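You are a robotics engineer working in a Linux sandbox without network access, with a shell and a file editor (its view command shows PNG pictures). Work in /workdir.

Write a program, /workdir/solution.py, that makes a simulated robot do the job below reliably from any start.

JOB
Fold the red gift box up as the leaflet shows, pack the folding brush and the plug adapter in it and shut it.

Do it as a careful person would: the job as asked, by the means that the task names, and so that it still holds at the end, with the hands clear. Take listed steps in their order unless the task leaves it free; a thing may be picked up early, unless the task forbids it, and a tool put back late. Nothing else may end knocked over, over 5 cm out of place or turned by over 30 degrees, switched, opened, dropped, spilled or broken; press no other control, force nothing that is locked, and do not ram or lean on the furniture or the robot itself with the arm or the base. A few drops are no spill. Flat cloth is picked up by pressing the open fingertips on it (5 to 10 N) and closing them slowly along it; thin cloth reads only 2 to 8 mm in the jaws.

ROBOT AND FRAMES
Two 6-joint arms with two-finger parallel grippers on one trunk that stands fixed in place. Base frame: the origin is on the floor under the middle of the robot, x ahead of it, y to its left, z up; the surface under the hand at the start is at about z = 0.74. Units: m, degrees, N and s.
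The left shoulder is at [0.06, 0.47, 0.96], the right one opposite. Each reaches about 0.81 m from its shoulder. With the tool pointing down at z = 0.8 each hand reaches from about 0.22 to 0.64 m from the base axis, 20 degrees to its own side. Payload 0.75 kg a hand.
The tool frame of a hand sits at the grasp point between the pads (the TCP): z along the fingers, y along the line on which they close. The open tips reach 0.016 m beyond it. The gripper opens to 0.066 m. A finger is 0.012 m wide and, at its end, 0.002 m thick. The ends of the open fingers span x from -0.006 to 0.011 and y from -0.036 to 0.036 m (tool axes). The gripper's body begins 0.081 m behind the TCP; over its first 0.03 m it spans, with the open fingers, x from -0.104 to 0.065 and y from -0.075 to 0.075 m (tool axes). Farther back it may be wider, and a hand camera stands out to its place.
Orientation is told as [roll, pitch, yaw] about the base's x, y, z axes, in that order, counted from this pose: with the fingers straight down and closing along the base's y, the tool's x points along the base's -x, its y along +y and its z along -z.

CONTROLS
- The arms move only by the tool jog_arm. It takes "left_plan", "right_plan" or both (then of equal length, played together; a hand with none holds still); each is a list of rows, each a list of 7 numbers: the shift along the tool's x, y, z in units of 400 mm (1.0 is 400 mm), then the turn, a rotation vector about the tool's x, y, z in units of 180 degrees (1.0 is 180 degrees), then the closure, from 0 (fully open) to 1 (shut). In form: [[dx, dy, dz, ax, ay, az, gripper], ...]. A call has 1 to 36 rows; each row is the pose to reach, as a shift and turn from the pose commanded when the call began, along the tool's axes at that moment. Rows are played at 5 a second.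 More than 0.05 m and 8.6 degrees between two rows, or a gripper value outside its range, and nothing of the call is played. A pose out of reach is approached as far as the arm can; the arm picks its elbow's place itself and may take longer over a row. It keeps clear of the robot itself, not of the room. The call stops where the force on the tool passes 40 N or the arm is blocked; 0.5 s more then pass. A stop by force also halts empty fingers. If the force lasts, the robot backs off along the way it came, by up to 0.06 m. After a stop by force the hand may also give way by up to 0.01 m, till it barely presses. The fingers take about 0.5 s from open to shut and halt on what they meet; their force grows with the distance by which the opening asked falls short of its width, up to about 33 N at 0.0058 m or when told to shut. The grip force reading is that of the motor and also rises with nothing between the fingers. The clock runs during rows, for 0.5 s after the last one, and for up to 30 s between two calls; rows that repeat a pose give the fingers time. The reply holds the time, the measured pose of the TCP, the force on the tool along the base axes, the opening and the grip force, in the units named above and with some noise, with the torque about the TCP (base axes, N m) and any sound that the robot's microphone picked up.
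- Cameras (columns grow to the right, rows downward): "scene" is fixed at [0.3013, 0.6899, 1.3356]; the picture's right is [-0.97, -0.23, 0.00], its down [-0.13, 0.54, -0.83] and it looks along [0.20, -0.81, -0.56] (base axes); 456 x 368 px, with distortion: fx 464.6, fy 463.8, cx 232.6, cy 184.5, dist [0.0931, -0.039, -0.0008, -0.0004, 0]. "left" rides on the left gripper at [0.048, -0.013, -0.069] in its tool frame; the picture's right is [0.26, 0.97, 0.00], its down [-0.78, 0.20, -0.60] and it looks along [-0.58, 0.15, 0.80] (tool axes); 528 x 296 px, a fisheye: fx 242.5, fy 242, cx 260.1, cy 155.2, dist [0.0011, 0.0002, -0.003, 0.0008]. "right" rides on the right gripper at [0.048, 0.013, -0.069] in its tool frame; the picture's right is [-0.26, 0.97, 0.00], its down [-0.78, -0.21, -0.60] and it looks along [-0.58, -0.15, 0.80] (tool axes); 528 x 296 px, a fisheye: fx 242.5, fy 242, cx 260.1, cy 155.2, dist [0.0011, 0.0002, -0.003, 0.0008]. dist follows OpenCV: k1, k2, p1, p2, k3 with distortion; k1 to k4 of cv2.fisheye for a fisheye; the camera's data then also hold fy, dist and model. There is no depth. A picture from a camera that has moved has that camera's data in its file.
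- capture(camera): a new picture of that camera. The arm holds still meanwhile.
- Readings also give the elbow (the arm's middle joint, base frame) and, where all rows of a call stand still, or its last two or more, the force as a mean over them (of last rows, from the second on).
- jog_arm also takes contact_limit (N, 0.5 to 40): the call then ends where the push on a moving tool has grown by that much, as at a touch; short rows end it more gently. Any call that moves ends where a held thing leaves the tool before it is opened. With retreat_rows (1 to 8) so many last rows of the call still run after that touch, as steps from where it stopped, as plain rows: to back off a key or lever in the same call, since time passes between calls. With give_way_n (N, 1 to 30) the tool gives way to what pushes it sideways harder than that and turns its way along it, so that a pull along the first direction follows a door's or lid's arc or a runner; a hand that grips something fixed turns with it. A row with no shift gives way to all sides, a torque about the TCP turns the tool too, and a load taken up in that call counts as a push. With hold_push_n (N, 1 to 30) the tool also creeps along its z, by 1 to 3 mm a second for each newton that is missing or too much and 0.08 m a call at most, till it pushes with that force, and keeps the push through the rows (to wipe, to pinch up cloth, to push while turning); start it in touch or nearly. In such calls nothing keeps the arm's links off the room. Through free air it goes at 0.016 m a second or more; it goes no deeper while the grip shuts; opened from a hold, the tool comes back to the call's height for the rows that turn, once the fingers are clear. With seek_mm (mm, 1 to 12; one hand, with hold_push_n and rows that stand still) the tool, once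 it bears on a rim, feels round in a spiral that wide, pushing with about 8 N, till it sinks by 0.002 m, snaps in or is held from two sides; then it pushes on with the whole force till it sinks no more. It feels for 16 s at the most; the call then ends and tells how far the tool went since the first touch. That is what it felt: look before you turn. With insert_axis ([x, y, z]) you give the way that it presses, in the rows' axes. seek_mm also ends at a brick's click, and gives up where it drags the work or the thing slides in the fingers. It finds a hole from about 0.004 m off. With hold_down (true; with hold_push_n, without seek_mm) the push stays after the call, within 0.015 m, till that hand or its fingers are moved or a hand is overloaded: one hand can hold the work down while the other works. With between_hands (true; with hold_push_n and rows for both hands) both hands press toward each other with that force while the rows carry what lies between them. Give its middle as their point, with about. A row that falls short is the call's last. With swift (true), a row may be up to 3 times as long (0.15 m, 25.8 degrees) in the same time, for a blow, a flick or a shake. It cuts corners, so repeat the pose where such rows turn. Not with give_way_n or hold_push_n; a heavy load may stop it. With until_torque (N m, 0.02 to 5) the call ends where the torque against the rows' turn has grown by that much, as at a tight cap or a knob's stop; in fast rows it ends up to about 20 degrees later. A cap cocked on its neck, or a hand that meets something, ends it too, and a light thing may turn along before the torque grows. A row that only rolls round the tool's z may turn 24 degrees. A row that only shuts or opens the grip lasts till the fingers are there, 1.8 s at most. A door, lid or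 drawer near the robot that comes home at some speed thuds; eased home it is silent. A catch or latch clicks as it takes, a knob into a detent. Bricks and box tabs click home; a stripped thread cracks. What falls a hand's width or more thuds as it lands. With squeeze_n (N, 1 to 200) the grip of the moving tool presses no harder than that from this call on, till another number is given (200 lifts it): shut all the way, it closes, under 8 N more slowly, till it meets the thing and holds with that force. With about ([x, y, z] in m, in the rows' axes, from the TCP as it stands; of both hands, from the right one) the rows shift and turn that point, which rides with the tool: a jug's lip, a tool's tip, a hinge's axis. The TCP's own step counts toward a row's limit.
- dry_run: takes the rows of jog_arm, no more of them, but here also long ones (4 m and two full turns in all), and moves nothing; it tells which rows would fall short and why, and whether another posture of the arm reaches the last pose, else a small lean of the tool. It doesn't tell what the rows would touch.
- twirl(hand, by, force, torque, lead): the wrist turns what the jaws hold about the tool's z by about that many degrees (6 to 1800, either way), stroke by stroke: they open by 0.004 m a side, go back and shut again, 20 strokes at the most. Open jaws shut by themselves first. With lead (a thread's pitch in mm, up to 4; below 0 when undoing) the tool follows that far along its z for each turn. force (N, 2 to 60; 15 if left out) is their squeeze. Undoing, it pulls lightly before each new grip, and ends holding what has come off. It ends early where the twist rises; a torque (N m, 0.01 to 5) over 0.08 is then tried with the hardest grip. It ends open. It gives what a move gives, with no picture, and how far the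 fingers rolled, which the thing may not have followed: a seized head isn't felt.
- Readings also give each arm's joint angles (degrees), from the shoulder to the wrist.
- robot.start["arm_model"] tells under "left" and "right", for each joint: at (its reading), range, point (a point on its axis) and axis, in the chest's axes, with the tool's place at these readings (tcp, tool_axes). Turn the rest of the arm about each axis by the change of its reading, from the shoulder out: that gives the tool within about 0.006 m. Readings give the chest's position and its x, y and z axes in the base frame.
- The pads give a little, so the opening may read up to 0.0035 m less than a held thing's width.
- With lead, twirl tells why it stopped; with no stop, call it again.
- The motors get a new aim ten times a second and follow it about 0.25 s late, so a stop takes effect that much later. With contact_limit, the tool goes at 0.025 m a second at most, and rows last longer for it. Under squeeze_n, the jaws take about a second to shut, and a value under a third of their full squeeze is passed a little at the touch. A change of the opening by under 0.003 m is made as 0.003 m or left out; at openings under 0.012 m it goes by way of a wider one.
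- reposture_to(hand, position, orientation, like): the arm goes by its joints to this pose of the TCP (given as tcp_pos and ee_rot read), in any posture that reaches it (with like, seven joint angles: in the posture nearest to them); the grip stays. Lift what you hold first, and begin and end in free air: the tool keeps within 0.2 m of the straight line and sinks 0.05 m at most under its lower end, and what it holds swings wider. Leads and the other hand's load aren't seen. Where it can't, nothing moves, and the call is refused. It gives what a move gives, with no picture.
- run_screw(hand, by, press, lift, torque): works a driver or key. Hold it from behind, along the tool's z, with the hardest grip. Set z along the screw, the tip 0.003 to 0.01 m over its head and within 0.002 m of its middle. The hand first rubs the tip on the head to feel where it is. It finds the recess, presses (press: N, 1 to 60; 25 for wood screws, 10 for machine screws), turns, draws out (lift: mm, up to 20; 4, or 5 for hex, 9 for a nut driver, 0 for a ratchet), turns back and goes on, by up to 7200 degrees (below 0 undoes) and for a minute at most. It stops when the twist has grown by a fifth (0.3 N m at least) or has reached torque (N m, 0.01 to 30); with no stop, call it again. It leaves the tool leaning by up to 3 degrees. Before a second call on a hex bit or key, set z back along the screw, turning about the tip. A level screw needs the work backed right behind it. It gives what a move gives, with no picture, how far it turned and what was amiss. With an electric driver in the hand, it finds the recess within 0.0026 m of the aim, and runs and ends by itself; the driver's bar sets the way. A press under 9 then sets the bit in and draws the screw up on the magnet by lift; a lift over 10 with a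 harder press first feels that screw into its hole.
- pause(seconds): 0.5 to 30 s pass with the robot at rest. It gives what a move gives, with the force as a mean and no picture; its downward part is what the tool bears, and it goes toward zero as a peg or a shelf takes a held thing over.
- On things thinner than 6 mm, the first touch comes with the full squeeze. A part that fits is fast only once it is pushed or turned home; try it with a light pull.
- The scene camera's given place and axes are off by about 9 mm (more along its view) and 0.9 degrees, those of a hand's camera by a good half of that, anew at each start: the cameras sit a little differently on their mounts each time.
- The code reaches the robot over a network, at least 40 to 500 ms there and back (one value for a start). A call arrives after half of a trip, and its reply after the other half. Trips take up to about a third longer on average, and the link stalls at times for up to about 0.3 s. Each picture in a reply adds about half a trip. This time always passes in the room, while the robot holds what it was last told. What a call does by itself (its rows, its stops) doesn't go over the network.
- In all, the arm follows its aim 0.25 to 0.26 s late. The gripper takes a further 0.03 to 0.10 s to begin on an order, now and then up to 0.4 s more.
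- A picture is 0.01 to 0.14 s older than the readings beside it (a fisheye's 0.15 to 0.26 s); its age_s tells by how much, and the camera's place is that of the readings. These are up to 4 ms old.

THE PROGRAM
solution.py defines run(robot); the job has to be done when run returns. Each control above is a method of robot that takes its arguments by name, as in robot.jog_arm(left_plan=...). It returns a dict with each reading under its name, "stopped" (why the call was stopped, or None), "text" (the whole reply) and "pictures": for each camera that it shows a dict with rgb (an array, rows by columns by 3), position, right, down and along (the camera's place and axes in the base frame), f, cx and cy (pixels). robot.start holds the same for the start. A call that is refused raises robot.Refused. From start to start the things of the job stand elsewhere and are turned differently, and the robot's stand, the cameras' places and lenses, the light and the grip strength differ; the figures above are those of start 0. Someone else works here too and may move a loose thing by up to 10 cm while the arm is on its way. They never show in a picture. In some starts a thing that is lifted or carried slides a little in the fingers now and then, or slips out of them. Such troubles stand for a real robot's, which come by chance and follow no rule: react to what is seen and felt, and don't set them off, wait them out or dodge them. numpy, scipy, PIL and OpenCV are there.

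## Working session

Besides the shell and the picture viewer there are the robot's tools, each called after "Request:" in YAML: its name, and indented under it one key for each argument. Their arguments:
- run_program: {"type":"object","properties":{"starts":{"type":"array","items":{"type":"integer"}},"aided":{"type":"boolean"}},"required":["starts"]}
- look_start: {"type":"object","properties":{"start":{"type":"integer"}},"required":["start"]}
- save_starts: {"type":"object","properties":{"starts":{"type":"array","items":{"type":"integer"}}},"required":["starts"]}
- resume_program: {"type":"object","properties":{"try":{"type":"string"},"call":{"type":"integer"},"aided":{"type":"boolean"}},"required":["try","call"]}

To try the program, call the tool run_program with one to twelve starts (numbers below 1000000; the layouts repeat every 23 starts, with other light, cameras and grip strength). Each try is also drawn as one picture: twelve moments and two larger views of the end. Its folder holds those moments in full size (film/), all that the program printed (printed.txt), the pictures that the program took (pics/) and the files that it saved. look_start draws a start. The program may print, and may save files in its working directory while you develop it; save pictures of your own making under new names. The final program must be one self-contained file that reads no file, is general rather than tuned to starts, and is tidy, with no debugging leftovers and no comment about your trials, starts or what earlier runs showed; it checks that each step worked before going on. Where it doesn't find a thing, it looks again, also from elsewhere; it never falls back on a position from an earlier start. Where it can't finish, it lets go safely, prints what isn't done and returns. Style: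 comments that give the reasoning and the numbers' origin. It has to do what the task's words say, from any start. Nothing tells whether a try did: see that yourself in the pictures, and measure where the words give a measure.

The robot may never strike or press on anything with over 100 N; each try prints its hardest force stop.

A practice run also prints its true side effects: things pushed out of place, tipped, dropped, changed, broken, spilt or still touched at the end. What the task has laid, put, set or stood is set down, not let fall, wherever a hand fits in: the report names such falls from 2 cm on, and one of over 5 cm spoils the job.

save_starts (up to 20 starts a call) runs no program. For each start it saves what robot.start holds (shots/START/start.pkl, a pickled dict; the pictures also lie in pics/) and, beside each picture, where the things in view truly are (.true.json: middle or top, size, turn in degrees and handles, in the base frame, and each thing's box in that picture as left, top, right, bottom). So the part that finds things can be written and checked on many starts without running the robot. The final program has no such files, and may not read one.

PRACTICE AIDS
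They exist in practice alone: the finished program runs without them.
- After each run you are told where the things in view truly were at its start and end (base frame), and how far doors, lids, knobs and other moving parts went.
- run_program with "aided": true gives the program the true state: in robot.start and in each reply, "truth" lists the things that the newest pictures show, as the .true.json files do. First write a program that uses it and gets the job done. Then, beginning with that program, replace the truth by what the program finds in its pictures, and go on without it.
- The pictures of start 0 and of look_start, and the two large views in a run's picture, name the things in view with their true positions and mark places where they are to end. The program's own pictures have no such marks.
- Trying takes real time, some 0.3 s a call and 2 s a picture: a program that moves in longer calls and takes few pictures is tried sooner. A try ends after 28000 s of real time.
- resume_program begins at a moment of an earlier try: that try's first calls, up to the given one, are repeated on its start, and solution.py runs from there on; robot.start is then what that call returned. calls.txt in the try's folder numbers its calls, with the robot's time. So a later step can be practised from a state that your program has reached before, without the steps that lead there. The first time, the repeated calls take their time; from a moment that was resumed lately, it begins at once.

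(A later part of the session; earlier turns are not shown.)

```bash
cd /workdir; ls runs/083_start8; wc runs/083_start8/dev.txt; cat runs/083_start8/dev.txt | cut -c1-220 | head -150
```

```text
calls.txt
ck_s10_723.pkl
ck_s9_693.pkl
dev.txt
devlib_used.py
film
film.png
log.pkl
pics
printed.txt
solution.py
  174  2700 18041 runs/083_start8/dev.txt
== 8 pack the brush and the adapter
   find fold 0.82 [572.1 -25.4]
   find fold 0.89 [571.5 -26.4]
641      r off 1,0,1 tips 192.7,184.2,7.4 252.7,156.7,7.4 F -8,-13,2 gap 66.0 (308 -113 -19.0) back=37 flap=41 RW=64 LW=73
642      r off 1,2,-0 tips 205.5,180.1,6.2 240.4,164.4,6.2 F -1,-1,1 gap 38.2 (308 -113 -19.0) back=37 flap=41 RW=64 LW=73
643      r off 1,2,-0 tips 205.5,180.0,6.2 240.4,164.4,6.2 F -0,-1,1 gap 38.2 (308 -113 -19.0) back=37 flap=41 RW=64 LW=73
643   grip r off 1,2,-0 tips 205.5,180.0,6.2 240.4,164.4,6.2 F -0,-1,1 gap 38.2 (308 -113 -19.0) back=37 flap=41 RW=64 LW=73
644      r off 2,3,-0 tips 180.3,138.6,6.3 215.2,123.1,6.3 F 2,3,3 gap 38.2 (308 -113 -19.0) back=37 flap=41 RW=64 LW=73
645      r off 1,2,-1 tips 166.7,143.3,5.2 227.0,116.4,5.1 F 1,1,1 gap 66.0 (308 -113 -19.0) back=37 flap=41 RW=64 LW=73
646      r off 1,1,0 tips 167.2,142.3,51.7 227.4,115.3,51.8 F 1,2,-4 gap 66.0 (308 -113 -19.0) back=37 flap=41 RW=64 LW=73
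   find fold 0.74 [536.2 -54.3]
650 station R 
   find fold 0.86 [533.4 -56.1]
655      r off -1,1,0 tips 163.0,142.0,5.6 223.9,116.5,5.5 F -1,-1,2 gap 66.0 (308 -113 -19.0) back=37 flap=41 RW=64 LW=73
656      r off -1,-0,-1 tips 175.9,135.8,5.0 211.2,121.2,4.9 F -2,-2,3 gap 38.2 (308 -113 -19.0) back=37 flap=41 RW=64 LW=73
657      r off -1,-0,-1 tips 175.9,135.7,5.0 211.2,121.1,4.9 F -1,-1,3 gap 38.2 (308 -113 -19.0) back=37 flap=41 RW=64 LW=73
657   grip r off -1,-0,-1 tips 175.9,135.7,5.0 211.2,121.1,4.9 F -1,-1,3 gap 38.2 (308 -113 -19.0) back=37 flap=41 RW=64 LW=73
658      r off -2,-1,-5 tips 175.1,134.5,20.7 210.4,120.0,20.6 F -0,-1,-4 gap 38.2 (308 -113 -19.0) back=37 flap=41 RW=64 LW=73
659      r off -1,2,-1 tips 167.6,116.1,111.9 202.9,101.6,111.8 F 7,11,-1 gap 38.2 (308 -113 -19.1) back=37 flap=41 RW=64 LW=73
660      r off -0,-0,-0 tips 1.4,49.0,88.3 1.4,10.8,88.3 F 2,7,-3 gap 38.2 (308 -113 -19.1) back=37 flap=41 RW=64 LW=73
662      r off 1,-1,-0 tips 2.7,55.8,8.4 2.6,17.6,8.5 F -1,-6,3 gap 38.2 (308 -113 -19.1) back=37 flap=41 RW=64 LW=73
663      r off 1,1,0 tips 2.8,62.3,8.8 2.5,15.0,8.5 F 0,-4,2 gap 47.3 (308 -113 -19.1) back=37 flap=41 RW=64 LW=73
664      r off 1,-0,-0 tips 3.0,60.7,88.0 2.5,13.4,88.1 F 0,-1,-3 gap 47.3 (308 -113 -19.1) back=37 flap=41 RW=64 LW=73
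   find fold 0.58 [324.4 -78. ]
671 look 0.000 0.000 (308 -114 -19.3) back=34 lid=5 flap=42 RW=64 LW=79 | err 0 -1 -0.2 lid+4 LW+6
   find plug 0.68 [ 579.1 -213.8]
674 station R 
   find plug 0.63 [ 580. -212.]
678      r off 0,-2,-2 tips 299.4,25.0,2.3 279.5,-37.9,2.5 F -5,-4,2 gap 66.0 (308 -113 -19.1) back=37 flap=41 RW=64 LW=73
679      r off 0,-2,-2 tips 295.0,11.4,2.0 283.9,-23.9,2.1 F 1,1,2 gap 37.0 (308 -113 -19.1) back=37 flap=41 RW=64 LW=73
680      r off 0,-1,-2 tips 295.0,11.5,2.0 283.9,-23.8,2.1 F 2,1,4 gap 37.0 (308 -113 -19.1) back=37 flap=41 RW=64 LW=73
680   grip r off 0,-1,-2 tips 295.0,11.5,2.0 283.9,-23.8,2.1 F 2,1,4 gap 37.0 (308 -113 -19.1) back=37 flap=41 RW=64 LW=73
681      r off 1,-1,-1 tips 295.7,12.0,22.8 284.5,-23.3,23.0 F 1,-1,-4 gap 37.0 (308 -113 -19.1) back=37 flap=41 RW=64 LW=73
682      r off 1,1,0 tips -28.7,5.6,86.5 -28.8,-31.0,91.8 F 2,6,-2 gap 37.0 (308 -113 -19.1) back=37 flap=41 RW=64 LW=73
684      r off -1,0,-0 tips -30.8,1.8,6.3 -30.7,-34.8,11.4 F 1,2,2 gap 37.0 (308 -113 -19.1) back=37 flap=41 RW=64 LW=73
685      r off -1,0,-1 tips -30.4,5.2,5.1 -30.5,-38.3,11.1 F 0,2,2 gap 43.9 (308 -113 -19.1) back=37 flap=41 RW=64 LW=73
686      r off -1,0,-1 tips -30.7,5.2,85.1 -30.7,-38.2,91.2 F 0,-0,-3 gap 43.9 (308 -113 -19.1) back=37 flap=41 RW=64 LW=73
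   find plug 0.67 [ 274.5 -121. ]
693 look 0.000 0.000 (308 -114 -19.2) back=34 lid=5 flap=42 RW=63 LW=79 | err 0 -1 -0.1 lid+4 LW+6
MARK s9 693 pics 112 wall 623 cpu 3 sim 1466
== 9 crease the lid
693 station L 1
697  glance r 0.000 0.3 0.2 0.1 
698      r off 0,-1,-0 tips 0.9,-48.0,53.7 0.8,-74.8,29.7 F -1,-3,4 gap 36.0 (308 -113 -19.1) back=37 flap=41 RW=64 LW=73
699      r off 0,0,-2 tips -0.2,-52.9,47.7 -0.3,-69.8,32.7 F -1,-2,2 gap 22.6 (310 -112 -19.0) back=36 flap=41 RW=64 LW=73
700      r off 0,0,-2 tips -0.2,-53.0,47.6 -0.2,-69.8,32.6 F -0,-2,2 gap 22.6 (310 -112 -19.0) back=36 flap=41 RW=64 LW=73
700   grip r off 0,0,-2 tips -0.2,-53.0,47.6 -0.2,-69.8,32.6 F -0,-2,2 gap 22.6 (310 -112 -19.0) back=36 flap=41 RW=64 LW=73
704      l off 1,1,-0 tips 0.6,146.7,170.0 0.6,135.2,183.6 F -7,4,0 gap 17.8 (310 -112 -19.0) back=64 lid=4 flap=41 RW=64 LW=73
705      l off 1,1,2 tips 1.4,72.9,182.3 1.3,61.5,195.9 F -7,5,2 gap 17.8 (310 -112 -18.8) back=83 lid=7 flap=42 RW=64 LW=73
706      l off 1,2,0 tips 1.2,35.2,168.5 1.1,23.6,182.2 F -7,5,3 gap 18.0 (310 -112 -18.9) back=90 lid=16 flap=42 RW=64 LW=73
707      l off 1,2,-1 tips 1.0,9.4,156.0 1.0,-5.3,166.4 F -8,6,1 gap 18.0 (310 -112 -19.0) back=90 lid=30 flap=45 RW=64 LW=73
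708      l off 1,-0,3 tips 0.6,19.7,159.9 0.5,5.1,170.8 F 9,-7,3 gap 18.2 (310 -111 -18.9) back=88 lid=28 flap=45 RW=64 LW=73
709      l off 0,-1,6 tips 0.5,31.6,162.2 0.3,17.5,173.7 F 7,-6,4 gap 18.2 (310 -111 -18.8) back=84 lid=29 flap=53 RW=64 LW=73
710      l off 1,0,2 tips 1.4,157.6,161.8 1.3,146.1,175.4 F 8,-2,-2 gap 17.8 (310 -111 -18.8) back=52 lid=14 flap=43 RW=64 LW=73
711      l off 1,0,1 tips 1.5,188.4,187.3 1.4,176.9,201.0 F 7,-2,-1 gap 17.8 (310 -111 -18.8) back=44 lid=13 flap=41 RW=64 LW=73
715      r off 0,1,-2 tips 0.2,-45.5,54.4 0.0,-77.9,25.4 F 0,-1,0 gap 43.4 (310 -111 -18.8) back=44 lid=13 flap=41 RW=64 LW=73
716      r off 0,0,-1 tips -0.4,-72.9,85.4 -0.6,-105.2,56.4 F 2,4,-4 gap 43.4 (310 -111 -18.8) back=44 lid=13 flap=41 RW=64 LW=73
723 look 0.001 0.001 (310 -112 -19.1) back=41 lid=18 flap=38 RW=64 LW=78 | err 0 -1 -0.3 lid+6 back-4 LW+5
MARK s10 723 pics 115 wall 652 cpu 5 sim 1529
== 10 tuck the wings and the flap in
726  glance r 0.002 0.3 0.1 0.1 
727      r off -0,1,1 tips 0.2,-50.1,16.3 0.2,-76.5,16.3 F 0,2,3 gap 26.4 (310 -111 -18.8) back=44 lid=13 flap=41 RW=64 LW=73
728      r off 0,0,0 tips 0.5,-61.0,15.0 0.5,-69.4,15.0 F -1,-3,2 gap 8.4 (310 -109 -18.8) back=43 lid=12 flap=41 RW=64 LW=73
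729      r off 0,0,0 tips 0.4,-61.0,15.1 0.4,-69.4,15.1 F -1,-3,2 gap 8.4 (310 -109 -18.8) back=43 lid=12 flap=41 RW=64 LW=73
729   grip r off 0,0,0 tips 0.4,-61.0,15.1 0.4,-69.4,15.1 F -1,-3,2 gap 8.4 (310 -109 -18.8) back=43 lid=12 flap=41 RW=64 LW=73
730      r off 2,-0,0 tips -2.1,-61.8,15.1 -2.1,-70.2,15.2 F -4,-13,1 gap 8.4 (382 19 59.4) back=42 lid=12 flap=41 RW~64 LW=73
731      r off 1,-0,0 tips -1.4,-53.0,15.2 -1.3,-80.4,15.3 F -14,2,2 gap 27.4 (382 19 59.4) back=42 lid=12 flap=41 RW~64 LW~73
732      r off 0,-0,-0 tips -1.9,-53.2,72.6 -1.9,-80.6,72.6 F 1,1,-3 gap 27.4 (382 19 59.3) back=42 lid=12 flap=41 RW=64 LW=73
732  shifted (383 16 59.5) back=41 lid=18 flap=38 RW=64 LW=78 | err 2 -3 0.1 lid+6 LW+5
736  glance r 0.020 -0.6 0.3 0.0 
737      r off 0,-0,1 tips -83.6,-2.6,16.5 -104.0,-2.6,16.4 F 1,0,1 gap 20.4 (382 19 59.4) back=42 lid=12 flap=41 RW~64 LW=73
738      r off 1,-0,-0 tips -91.9,-2.9,14.7 -94.1,-2.9,14.7 F -6,-0,1 gap 2.2 (382 19 59.3) back=42 lid=12 flap=41 RW~64 LW=73
738   grip r off 1,-0,-0 tips -91.9,-2.9,14.7 -94.1,-2.9,14.7 F -6,-0,1 gap 2.2 (382 19 59.3) back=42 lid=12 flap=41 RW~64 LW=73
739      r off -0,-2,-0 tips -93.0,-2.4,14.8 -95.2,-2.4,14.8 F -10,1,1 gap 2.2 (400 52 79.8) back=42 lid=12 flap=41 RW~64 LW=73
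740      r off -0,-0,-1 tips -85.0,-2.5,13.8 -105.2,-2.5,13.8 F 8,-4,-2 gap 20.2 (400 52 79.8) back=42 lid=12 flap=41 RW~64 LW=73
741      r off -0,-1,-1 tips -85.1,-3.4,72.4 -105.3,-3.4,72.4 F -0,-0,-3 gap 20.2 (400 52 79.8) back=42 lid=12 flap=41 RW~64 LW=73
741  shifted (401 49 79.8) back=41 lid=18 flap=38 RW=64 LW=78 | err 2 -3 0.1 lid+6 LW+5
744 station L None
748  glance l 0.020 1.4 2.0 -0.9 
752      l off -0,0,-1 tips 110.4,149.5,144.0 48.3,170.3,151.7 F 2,5,-2 gap 66.0 (400 52 79.7) back=49 lid=13 flap=41 RW=64 LW=73
752      r off 1,0,-0 tips -44.8,170.9,152.0 -105.4,152.5,144.3 F 7,-0,-1 gap 63.8 (400 52 79.7) back=49 lid=13 flap=41 RW=64 LW=73
753      l off 1,1,0 tips 110.2,80.1,165.3 48.1,94.9,181.7 F 3,6,-1 gap 66.0 (400 52 79.8) back=70 lid=17 flap=41 RW=64 LW=73
753      r off -0,0,0 tips -46.8,95.8,181.5 -107.2,83.1,165.7 F -8,3,-1 gap 63.8 (400 52 79.8) back=70 lid=17 flap=41 RW=64 LW=73
754      l off -0,1,-0 tips 109.0,36.2,160.1 46.7,45.5,179.9 F 2,7,-1 gap 66.0 (400 52 79.7) back=84 lid=20 flap=41 RW=64 LW=73
754      r off -0,0,0 tips -47.6,46.5,179.8 -108.0,39.1,160.7 F -8,5,-1 gap 63.8 (400 52 79.7) back=84 lid=20 flap=41 RW=64 LW=73
755      l off 3,-1,-0 tips 87.7,25.4,132.9 50.0,45.2,179.4 F 1,1,2 gap 63.1 (401 52 79.9) back=82 lid=22 flap=41 RW=93 LW=99
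755      r off -1,-2,-0 tips -48.7,46.0,179.6 -87.6,27.0,132.3 F 0,0,3 gap 64.1 (401 52 79.9) back=82 lid=22 flap=41 RW=93 LW=99
756      l off 2,-1,0 tips 87.1,-3.5,114.1 49.1,1.1,164.3 F 1,7,1 gap 63.1 (401 52 79.6) back~82 lid=32 flap=41 RW=93 LW=98
756      r off -1,-1,0 tips -49.0,2.6,164.9 -87.6,-1.0,113.8 F -6,4,2 gap 64.1 (401 52 79.6) back~82 lid=32 flap=41 RW=93 LW=98
757      l off 3,-1,-0 tips 85.9,-20.0,89.5 47.9,-30.8,138.7 F 2,7,2 gap 63.1 (405 53 78.9) back~82 lid=50 flap=41 RW=93 LW=96
757      r off 0,2,0 tips -49.5,-28.2,139.6 -88.2,-17.4,89.7 F -5,6,2 gap 64.1 (405 53 78.9) back~82 lid=50 flap=41 RW=93 LW=96
758      l off 4,-1,-1 tips 86.5,-27.5,74.6 48.6,-45.8,121.5 F 3,7,1 gap 63.1 (405 54 79.0) back~82 lid=59 flap=41 RW=92 LW=95
758      r off 0,-0,0 tips -50.6,-44.4,122.7 -89.2,-25.7,75.1 F -5,6,1 gap 64.1 (405 54 79.0) back~82 lid=59 flap=41 RW=92 LW=95
759      l off 1,-1,1 tips 88.7,-30.9,73.1 46.1,-50.9,114.9 F 1,8,3 gap 62.9 (405 54 79.0) back~82 lid=62 flap=41 RW=88 LW=88
759      r off 0,-1,1 tips -50.3,-50.9,115.9 -93.6,-30.4,73.3 F -5,5,3 gap 64.1 (405 54 79.0) back~82 lid=62 flap=41 RW=88 LW=88
760      l off -0,-0,1 tips 103.9,-41.5,96.3 44.5,-50.3,115.1 F 3,9,0 gap 62.9 (404 54 79.0) back~82 lid=62 flap=43 RW=88 LW=88
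760      r off 0,-2,1 tips -50.2,-52.0,115.7 -110.7,-42.8,96.5 F -9,6,1 gap 64.1 (404 54 79.0) back~82 lid=62 flap=43 RW=88 LW=88
761      r off 1,1,0 tips -50.0,-54.4,139.0 -110.3,-46.7,119.6 F -1,1,-3 gap 63.8 (404 54 79.0) back~82 lid=62 flap=43 RW=88 LW=88
762      r off -0,1,-1 tips -51.1,-54.0,188.1 -111.4,-46.6,168.7 F 1,1,-4 gap 63.8 (404 54 78.9) back~82 lid=62 flap=43 RW=88 LW=88
763      r off 1,1,-1 tips -67.9,128.8,128.1 -68.0,81.1,164.5 F 8,-0,-3 gap 60.0 (404 54 78.9) back~82 lid=62 flap=43 RW=88 LW~88
765      r off 1,1,1 tips -37.3,76.7,62.3 -37.5,29.0,98.8 F -6,1,2 gap 60.0 (404 54 79.0) back=90 lid=62 flap=43 RW=88 LW=88
766      r off 1,0,1 tips -37.7,70.3,50.4 -37.6,22.7,87.0 F -6,0,3 gap 60.0 (404 54 79.0) back=90 lid=62 flap=43 RW=88 LW=88
767      l off -1,0,1 tips 103.7,-47.5,120.4 44.2,-54.5,139.6 F -1,-0,-3 gap 62.9 (404 54 79.0) back=90 lid=60 flap=42 RW=88 LW=88
768      l off -1,-0,-0 tips 103.7,-48.1,169.3 44.3,-55.2,188.6 F 4,12,-2 gap 62.9 (404 54 79.1) back=90 lid=60 flap=42 RW=88 LW=88
769      l off 0,-0,1 tips 17.3,-12.5,189.9 16.9,-72.5,170.9 F -3,-9,-0 gap 62.9 (405 54 78.9) back=90 lid=60 flap=42 RW=88 LW=88
771      l off -1,0,-1 tips 16.1,-12.0,138.3 16.3,-71.8,119.0 F -2,-3,2 gap 62.9 (405 54 78.8) back=90 lid=60 flap=42 RW=88 LW=88
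772      l off -0,-2,3 tips 16.2,-7.7,126.7 16.1,-67.3,106.5 F -4,-12,0 gap 62.9 (405 54 79.1) back=90 lid=60 flap=61 RW=88 LW=88
773      l off 1,-1,3 tips 16.9,4.2,107.6 15.8,-58.3,97.1 F -3,-10,-0 gap 63.4 (402 55 80.1) back=90 lid=61 flap=87 RW=88 LW=88
774      l off 2,-2,3 tips 18.2,10.8,98.0 16.0,-52.4,93.6 F -2,-10,-0 gap 63.4 (401 56 81.0) back=89 lid=62 flap=98 RW=88 LW=88
775      l off 3,0,-2 tips 18.8,11.6,88.0 15.7,-51.5,82.7 F 4,4,2 gap 63.4 (401 56 81.4) back=89 lid=67 flap=104 RW=88 LW=88
776      l off 2,1,-3 tips 17.8,9.8,84.8 14.8,-52.8,75.6 F 3,4,3 gap 63.4 (400 56 81.3) back=89 lid=70 flap=104 RW=88 LW=88
777      l off 1,3,-2 tips 17.3,8.1,81.6 14.2,-54.7,71.1 F 5,7,4 gap 63.8 (400 56 81.3) back=89 lid=72 flap=102 RW=88 LW=88
778      l off 3,-3,1 tips 17.5,3.9,114.4 14.2,-61.3,104.7 F 0,-0,-3 gap 66.0 (402 57 82.1) back=87 lid=65 flap=64 RW=88 LW=88
779      l off 1,-1,-0 tips 33.9,-0.4,148.2 30.3,-65.5,138.0 F -0,1,-4 gap 66.0 (402 57 82.2) back=87 lid=65 flap=49 RW=88 LW=88
780      r off 3,-1,3 tips -30.9,90.5,92.7 -34.8,43.1,129.2 F 3,-1,-3 gap 60.0 (404 56 83.1) back=82 lid=55 flap=49 RW=87 LW=88
786 look 0.002 0.002 (405 54 82.8) back=84 lid=53 flap=51 RS=93 RW=92 LW=90 | err 1 -2 -0.2 RW+6 RS+4
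786 station L None
790  glance l 0.010 -0.1 -3.2 0.2 
794      l off -0,0,-0 tips 103.7,-23.0,121.3 41.3,-26.6,142.4 F 4,8,-0 gap 66.0 (404 56 83.1) back~82 lid=55 flap=49 RW=87 LW=88
794      r off -0,1,0 tips -51.9,-26.1,142.8 -114.3,-22.4,121.7 F -8,7,-1 gap 66.0 (404 56 83.1) back~82 lid=55 flap=49 RW=87 LW=88
795      l off -1,-1,1 tips 102.8,80.4,164.5 40.5,94.5,181.2 F -4,-5,-0 gap 66.0 (404 56 83.1) back=50 lid=40 flap=49 RW=73 LW=73
795      r off 1,0,-0 tips -50.8,96.2,180.3 -113.2,82.3,163.7 F 8,-4,1 gap 66.0 (404 56 83.1) back=50 lid=40 flap=49 RW=73 LW=73
796      l off 1,-1,-0 tips 104.6,37.5,158.8 42.2,46.0,178.5 F 3,7,-1 gap 66.0 (404 56 83.1) back=60 lid=46 flap=49 RW=73 LW=73
796      r off -0,0,0 tips -51.8,47.1,179.1 -114.1,39.1,158.9 F -7,5,-2 gap 66.0 (404 56 83.1) back=60 lid=46 flap=49 RW=73 LW=73
797      l off 0,-1,-0 tips 81.4,26.5,130.3 41.5,45.9,179.2 F -1,-1,2 gap 66.0 (404 57 83.0) back=54 lid=55 flap=49 RW=73 LW=84
797      r off -1,-2,2 tips -53.3,44.5,181.4 -93.0,25.1,132.4 F -0,-0,5 gap 66.0 (404 57 83.0) back=54 lid=55 flap=49 RW=73 LW=84
798      l off -0,-0,-0 tips 78.6,-0.7,110.9 38.9,3.0,163.5 F 1,6,0 gap 66.0 (404 59 82.7) back~54 lid=58 flap=58 RW=72 LW=87
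798      r off 0,1,1 tips -55.5,3.3,163.2 -93.3,-0.5,112.8 F -5,5,1 gap 63.1 (404 59 82.7) back~54 lid=58 flap=58 RW=72 LW=87
799      l off 0,0,-0 tips 77.8,-19.2,86.5 38.2,-31.1,138.0 F 2,7,2 gap 66.0 (406 59 83.1) back~54 lid~58 flap~58 RW=72 LW=73
799      r off -0,1,-1 tips -56.6,-30.2,136.4 -94.6,-19.2,87.4 F -5,5,1 gap 62.9 (406 59 83.1) back~54 lid~58 flap~58 RW=72 LW=73
800      l off 0,-1,-0 tips 78.0,-26.4,72.2 38.3,-46.1,121.1 F 1,8,2 gap 66.0 (406 59 83.1) back~54 lid~58 flap~58 RW=72 LW=73
800      r off -0,-1,0 tips -56.7,-45.5,120.5 -94.7,-26.8,73.9 F -5,6,2 gap 62.9 (406 59 83.1) back~54 lid~58 flap~58 RW=72 LW=73
801      l off -1,-0,-0 tips 82.4,-29.6,69.5 37.3,-50.5,113.0 F 3,8,1 gap 66.0 (406 59 83.1) back~54 lid~58 flap~58 RW=72 LW=73
801      r off -1,-1,-0 tips -58.1,-51.4,112.2 -100.9,-31.0,70.8 F -5,7,2 gap 62.9 (406 59 83.1) back~54 lid~58 flap~58 RW=72 LW=73
802      l off -1,0,0 tips 99.3,-40.7,93.8 36.9,-50.2,113.1 F 5,10,-0 gap 66.0 (406 59 83.1) back~54 lid~58 flap~58 RW=72 LW=73
802      r off -0,-0,0 tips -57.0,-50.4,112.8 -116.4,-41.4,94.3 F -9,9,-0 gap 62.9 (406 59 83.1) back~54 lid~58 flap~58 RW=72 LW=73
803      r off -1,-1,-0 tips -57.7,-60.8,135.1 -117.1,-52.1,116.6 F -9,10,0 gap 62.9 (406 59 83.2) back~54 lid~58 flap~58 RW=72 LW~73
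804      r off -1,-2,2 tips -57.9,-62.4,187.1 -117.3,-53.2,168.6 F -9,10,-2 gap 62.9 (406 59 83.2) back~54 lid~58 flap~58 RW=72 LW~73
805      r off 1,-0,0 tips -70.9,127.3,129.0 -72.2,79.7,165.5 F 8,-1,-2 gap 60.0 (405 59 84.3) back~54 lid=25 flap=41 RW~72 LW=73
807      r off 1,2,1 tips -66.2,143.6,62.3 -67.9,96.0,98.8 F -7,2,3 gap 60.0 (473 80 85.2) lid=33 flap=43 RW~72 LW=66
808      r off 2,2,1 tips -63.0,149.2,50.9 -66.8,101.7,87.4 F -5,3,2 gap 60.0 (481 83 87.7) lid=27 flap=43 RW~72 LW=65
809      l off 1,0,-1 tips 70.1,14.8,115.5 7.2,10.8,135.0 F 4,12,-1 gap 66.0 (481 83 87.7) lid=27 flap=43 RW~72 LW=65
810      l off 1,-1,-1 tips 69.7,13.9,165.7 6.8,9.9,185.2 F -0,1,-3 gap 66.0 (481 83 87.8) lid=27 flap=43 RW=72 LW=65
811      l off -0,-1,1 tips -16.9,58.9,189.2 -21.8,0.1,170.5 F -5,-11,0 gap 61.9 (482 83 87.8) lid=27 flap=43 RW=72 LW=65
813      l off -0,0,1 tips -16.4,60.0,139.9 -21.2,1.2,121.2 F -1,-1,3 gap 61.9 (482 83 87.8) lid=27 flap=43 RW~72 LW=65
814      l off -1,-1,0 tips -16.8,65.4,123.6 -21.7,7.2,103.2 F -5,-10,-0 gap 61.9 (482 83 87.8) lid=27 flap=43 RW~72 LW=65
815      l off -5,7,-1 tips -18.2,88.0,103.3 -24.3,27.4,92.4 F -5,-8,-2 gap 61.9 (482 83 87.8) lid=27 flap=43 RW~72 LW=65
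816      l off -5,7,-1 tips -17.9,97.2,94.2 -24.0,35.8,89.0 F -5,-8,-2 gap 61.9 (482 83 87.8) lid=27 flap=43 RW~72 LW=65
817      l off -3,9,-6 tips -15.0,97.6,84.4 -21.7,36.4,78.3 F 4,7,0 gap 61.9 (482 83 87.9) lid=27 flap=43 RW~72 LW=65
818      l off -2,9,-6 tips -15.0,95.0,81.8 -21.3,34.2,72.0 F 4,7,-0 gap 61.9 (482 83 87.9) lid=27 flap=43 RW~72 LW=65
```

```bash
cd /workdir; wc src/*.py; cat src/shut.py src/main.py; cat d.txt | tail -30
```

```text
   257   1607  12574 src/arm.py
   222   1236  10394 src/bench.py
   110    605   4766 src/box.py
    71    445   3475 src/calibrate.py
   305   1983  15173 src/fold.py
   123    535   3611 src/geo.py
   109    775   5493 src/items.py
    35    174   1604 src/main.py
   200   1135   8971 src/pack.py
    73    445   3390 src/room.py
    53    405   2463 src/shape.py
   150   1020   7339 src/shut.py
   276   1742  14075 src/station.py
   224   1509  11356 src/vision.py
  2208  13616 104684 total


# ---------------------------------------------------------------- shutting

def two_tips(one, other, ahead, spin):
    """The hand with its fingertips at two places, pointing as near to `ahead` as they allow."""
    y = unit(one - other) * spin
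    z = unit(ahead - y * (ahead @ y))
    return pose(np.transpose([np.cross(y, z), y, z]), (one + other) / 2) @ FINGERTIP


def steps(keys, count):
    """Rows of numbers, with `count` even steps from each to the next."""
    return np.vstack([np.linspace(a, b, count + 1)[1:] for a, b in zip(keys, keys[1:])])


def on_flap(box, x, reach, off=0):
    """A place on the flap's outer face, `reach` mm from its crease."""
    return box.point("flap", x, PANELS["flap"].distance + reach, -off)


def on_lid(box, x, reach, off=0):
    return box.point("lid", x, PANELS["lid"].distance + reach, -off)


def over_corner(box, spin, back, lid, gap=18):
    """The nearly shut fingers astride the outer corner between lid and flap."""
    slope, flap = back + lid - 90, box["flap"] + 5
    roll = np.clip(slope + flap / 2, 40, 80)
    reach = min(20 + max(0, flap - 60) / 6, gap * np.sin(np.radians(roll - slope)) / np.sin(np.radians(flap)))
    tip = on_flap(box.but(back=back, lid=lid, flap=flap), 0, reach)
    return straddle(pose(p=tip) @ turn(2, 90), roll - 90, gap, spin)


def crease_lid(bench, _):
    """Bend the lid's crease a little, so that it and not the back wall gives when the lid is shut.

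    One hand clamps the front wall. The other stands the back wall up and pushes down on the lid's end.
    """
    keys = [(bench.box["back"] - 10, 0), (65, 0), (88, 0), (89, 18), (89, 32), (78, 42), (68, 50), (45, 22)]

    def path(spin, keys):
        return np.array([over_corner(bench.box, spin, *key) for key in keys])

    # Leaning out by 42 degrees, the clamp stays clear of the flap.
    clamps = [straddle(move(0, -63, 50) @ turn(2, -90), -42, 24, spin, -12) for spin in SPINS]
    arm, spin, hold = bench.station([Way(spin, path(spin, keys), 18) for spin in SPINS],
                                    [Way(None, np.array([T @ move(0, 0, -35), T]), 26) for T in clamps])
    holder = bench.other(arm)
    bench.approach(holder, hold.poses[0], 36)
    bench.work(holder, hold.poses[1])
    if bench.grip(holder, holder.goal, 8, push=1) < 5:
        raise Trouble("the front wall was missed")
    bench.approach(arm, path(spin, keys)[0], 18)
    bench.expect(back=45, lid=17, flap=bench.box["flap"])
    for k, push in enumerate((0, 0, 1, 3, 3, 3)):
        bench.work(arm, *path(spin, steps(keys[k:k + 2], 6)), push=push, hold=SET * (k == 5))
    bench.work(arm, *path(spin, steps(keys[-2:], 8)))
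    bench.leave(arm)
    bench.park(arm)
    bench.release(holder, 44)
    bench.leave(holder)


def at_wing(box, side, back, lid, out, up=0, gap=64):
    """One fingertip on the flap's back, `up` mm off it; the other on a wing's back, `out` mm off upright."""
    box = box.but(back=back, lid=lid)
    upper, across = on_flap(box, side * 47.5, 8, up), (86 + out - 47.5) / 1000
    toward = unit((on_lid(box, 0, 88, -37.5) - upper) * (0, 1, 1))
    lower = upper + side * across * X + toward * np.sqrt((gap / 1000) ** 2 - across ** 2)
    return two_tips(upper, lower, np.array([-0.97 * side, 0.26, -0.8]), -side)


def at_back(box, up=0, gap=60):
    """One fingertip keeps the lid from rising past 62 degrees; the other backs the box against the tucking."""
    upper = on_lid(box.but(back=90, lid=62), -35, 53)
    behind = 0.068 - upper[1]
    lower = upper + (0, behind, -np.sqrt((gap / 1000) ** 2 - behind ** 2))
    ahead = 0.94 * np.cross(unit(lower - upper), X) + 0.34 * X
    return move(0, up / 2, up) @ two_tips(upper, lower, ahead, -1) @ move(0, 0, -1.5)


def at_flap(box, lid, flap, over, reach, off=0, gap=62):
    """One fingertip on the flap's back and the other `over` mm above the lid."""
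    box = box.but(back=90, lid=lid, flap=flap)
    lower, frame = on_flap(box, 20, reach, off), box.frames()["lid"]
    rise = np.clip((apply(inv(frame), lower)[2] * 1000 + over) / gap, -1, 1)
    upper = lower - gap / 1000 * (rise * frame[:3, 2] + np.sqrt(1 - rise ** 2) * frame[:3, 1])
    ahead = 0.88 * np.cross(unit(upper - lower), X) - 0.47 * X
    return move(0, 0, 2.8) @ two_tips(upper, lower, ahead, 1)


# Back wall, lid and the wings' play: the wings are pressed in before they reach the sides,
# and let go once they are between them.
WINGS_IN = [(60, 27, 22), (70, 35, 22), (70, 35, 0), (78, 45, 0), (86, 54, 0), (89, 60, 0), (90, 63, 5), (90, 63, 22)]
# Lid, flap, the upper finger's height and the lower one's place: the flap is bent well
# under, so that its edge passes behind the front wall as the lid comes down.
FLAP_IN = [(60, 45, 25, 33), (60, 70, 15, 33), (60, 95, 5, 33), (60, 112, 2, 33), (63, 112, 0, 33), (66, 110, 0, 33),
           (71, 104, 0, 28)]


def tuck_lid(bench, _):
    """Both hands bring the lid over with its wings pressed in; then one holds it and one tucks the flap."""
    box = bench.box
    keys = [(box["back"] - 10, box["lid"], 22), (box["back"], box["lid"], 22), *WINGS_IN]

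    def cup(side, keys, up=0):
        return np.array([at_wing(box, side, *key, up) for key in keys])

    tucking = [at_flap(box, *FLAP_IN[0], off=4), *(at_flap(box, *key) for key in FLAP_IN)]
    first = Way(None, np.array([*cup(1, keys), *cup(1, keys[-1:], 25), *tucking]), 64, slice(0))
    second = Way(None, np.array([*cup(-1, keys), *cup(-1, keys[-1:], 25), at_back(box, 12), at_back(box)]), 64)
    arm = bench.station([first], [second])[0]
    hands = {1: arm, -1: bench.other(arm)}
    for side, hand in hands.items():
        bench.approach(hand, cup(side, keys)[0], 64)
    bench.expect(back=90, lid=75, flap=100, **dict.fromkeys(WINGS, 90))
    for k in range(len(keys) - 1):
        bench.together([(hand, hand.ik(bench.box.pose @ cup(side, steps(keys[k:k + 2], 7))), None, 0.0)
                        for side, hand in hands.items()], hold=1)
    tucked = bench.box
    bench.box = tucked.but(lid=63, flap=box["flap"])
    try:
        bench.work(hands[-1], *cup(-1, keys[-1:], 25))
        bench.approach(hands[-1], at_back(box, 12), 60)
        bench.work(hands[-1], at_back(box), step=0.004, hold=1)
        bench.work(arm, *cup(1, keys[-1:], 25))
        bench.approach(arm, tucking[0], 62)
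    finally:
        bench.box = tucked
    for start, end in zip(FLAP_IN, FLAP_IN[1:]):
        push = 2 * bench.box.pose[:3, 1] * (end[1] > 80) - 3 * Z * (end[2] < 1)
        bench.work(arm, *(at_flap(box, *key) for key in steps([start, end], 5)), push=push, hold=1)
    bench.go(arm, move(0, 0, 30) @ arm.goal, gap=66)
    bench.leave(arm)
    bench.leave(hands[-1], bench.box.pose @ at_back(box, 40))


def press_lid(bench, _):
    """Push the lid home with shut fingertips near its front edge."""
    def at(heading, lid):
        return pressing(1000 * on_lid(bench.box.but(back=90, lid=lid), 0, 108), heading, 20, 0, 0)

    start = bench.box["lid"] - 14
    arm, heading, _ = bench.station([Way(heading, np.array([at(heading, start), at(heading, 92)]), 0)
                                     for heading in range(0, 360, 30)])
    bench.approach(arm, at(heading, start), 0)
    bench.expect(lid=90, flap=90)
    bench.work(arm, *(at(heading, lid) for lid in np.linspace(start, 91, 14)), push=3, hold=SET)
    bench.leave(arm)


# ----------------------------------------------------------------- the job

def stages(bench):
    """The leaflet's steps: what is to be done, by which step, to what, and how it shows to be done."""
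    def past(angle):
        return lambda name: bench.box[name] > angle

    return [("raise the sides", raise_panel, SIDES, past(55)),
            ("set the sides upright", overbend_side, SIDES, past(78)),
            ("fold the ears in", fold_ear, EARS, past(65)),
            ("crease the front wall", crease_front, ["front"], past(15)),
            ("raise it and roll the inner wall over", roll_inner_wall, ["front"], past(84)),
            ("press its tabs home", press_tabs, ["tabs"], lambda _: bench.clicks >= TABS),
            ("raise the lid's wings", raise_panel, WINGS, past(50)),
            ("raise the flap and the back wall", raise_back, ["back"], past(25)),
            ("pack the brush and the adapter", pack_item, [item.name for item in ITEMS], bench.packed.__contains__),
            ("crease the lid", crease_lid, ["lid"], past(9)),
            ("tuck the wings and the flap in", tuck_lid, ["lid"], past(66)),
            ("press the lid flush", press_lid, ["lid"], past(86))]


def run(robot):
    bench = Worker(robot)
    todo = stages(bench)
    try:
        bench.survey(bench.calibrate())
        while todo:
            bench.persist(*todo[0][1:])
            todo.pop(0)
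        print("The box is folded, packed and shut.")
    except Trouble as trouble:
        bench.back_off()
        print(f"Giving up: {trouble}. Not done: {'; '.join(stage[0] for stage in todo)}.")
5 pack the brush and the adapter the folding brush lies where no hand can move it
6 raise it and roll the inner wall over the right arm has no free way
```

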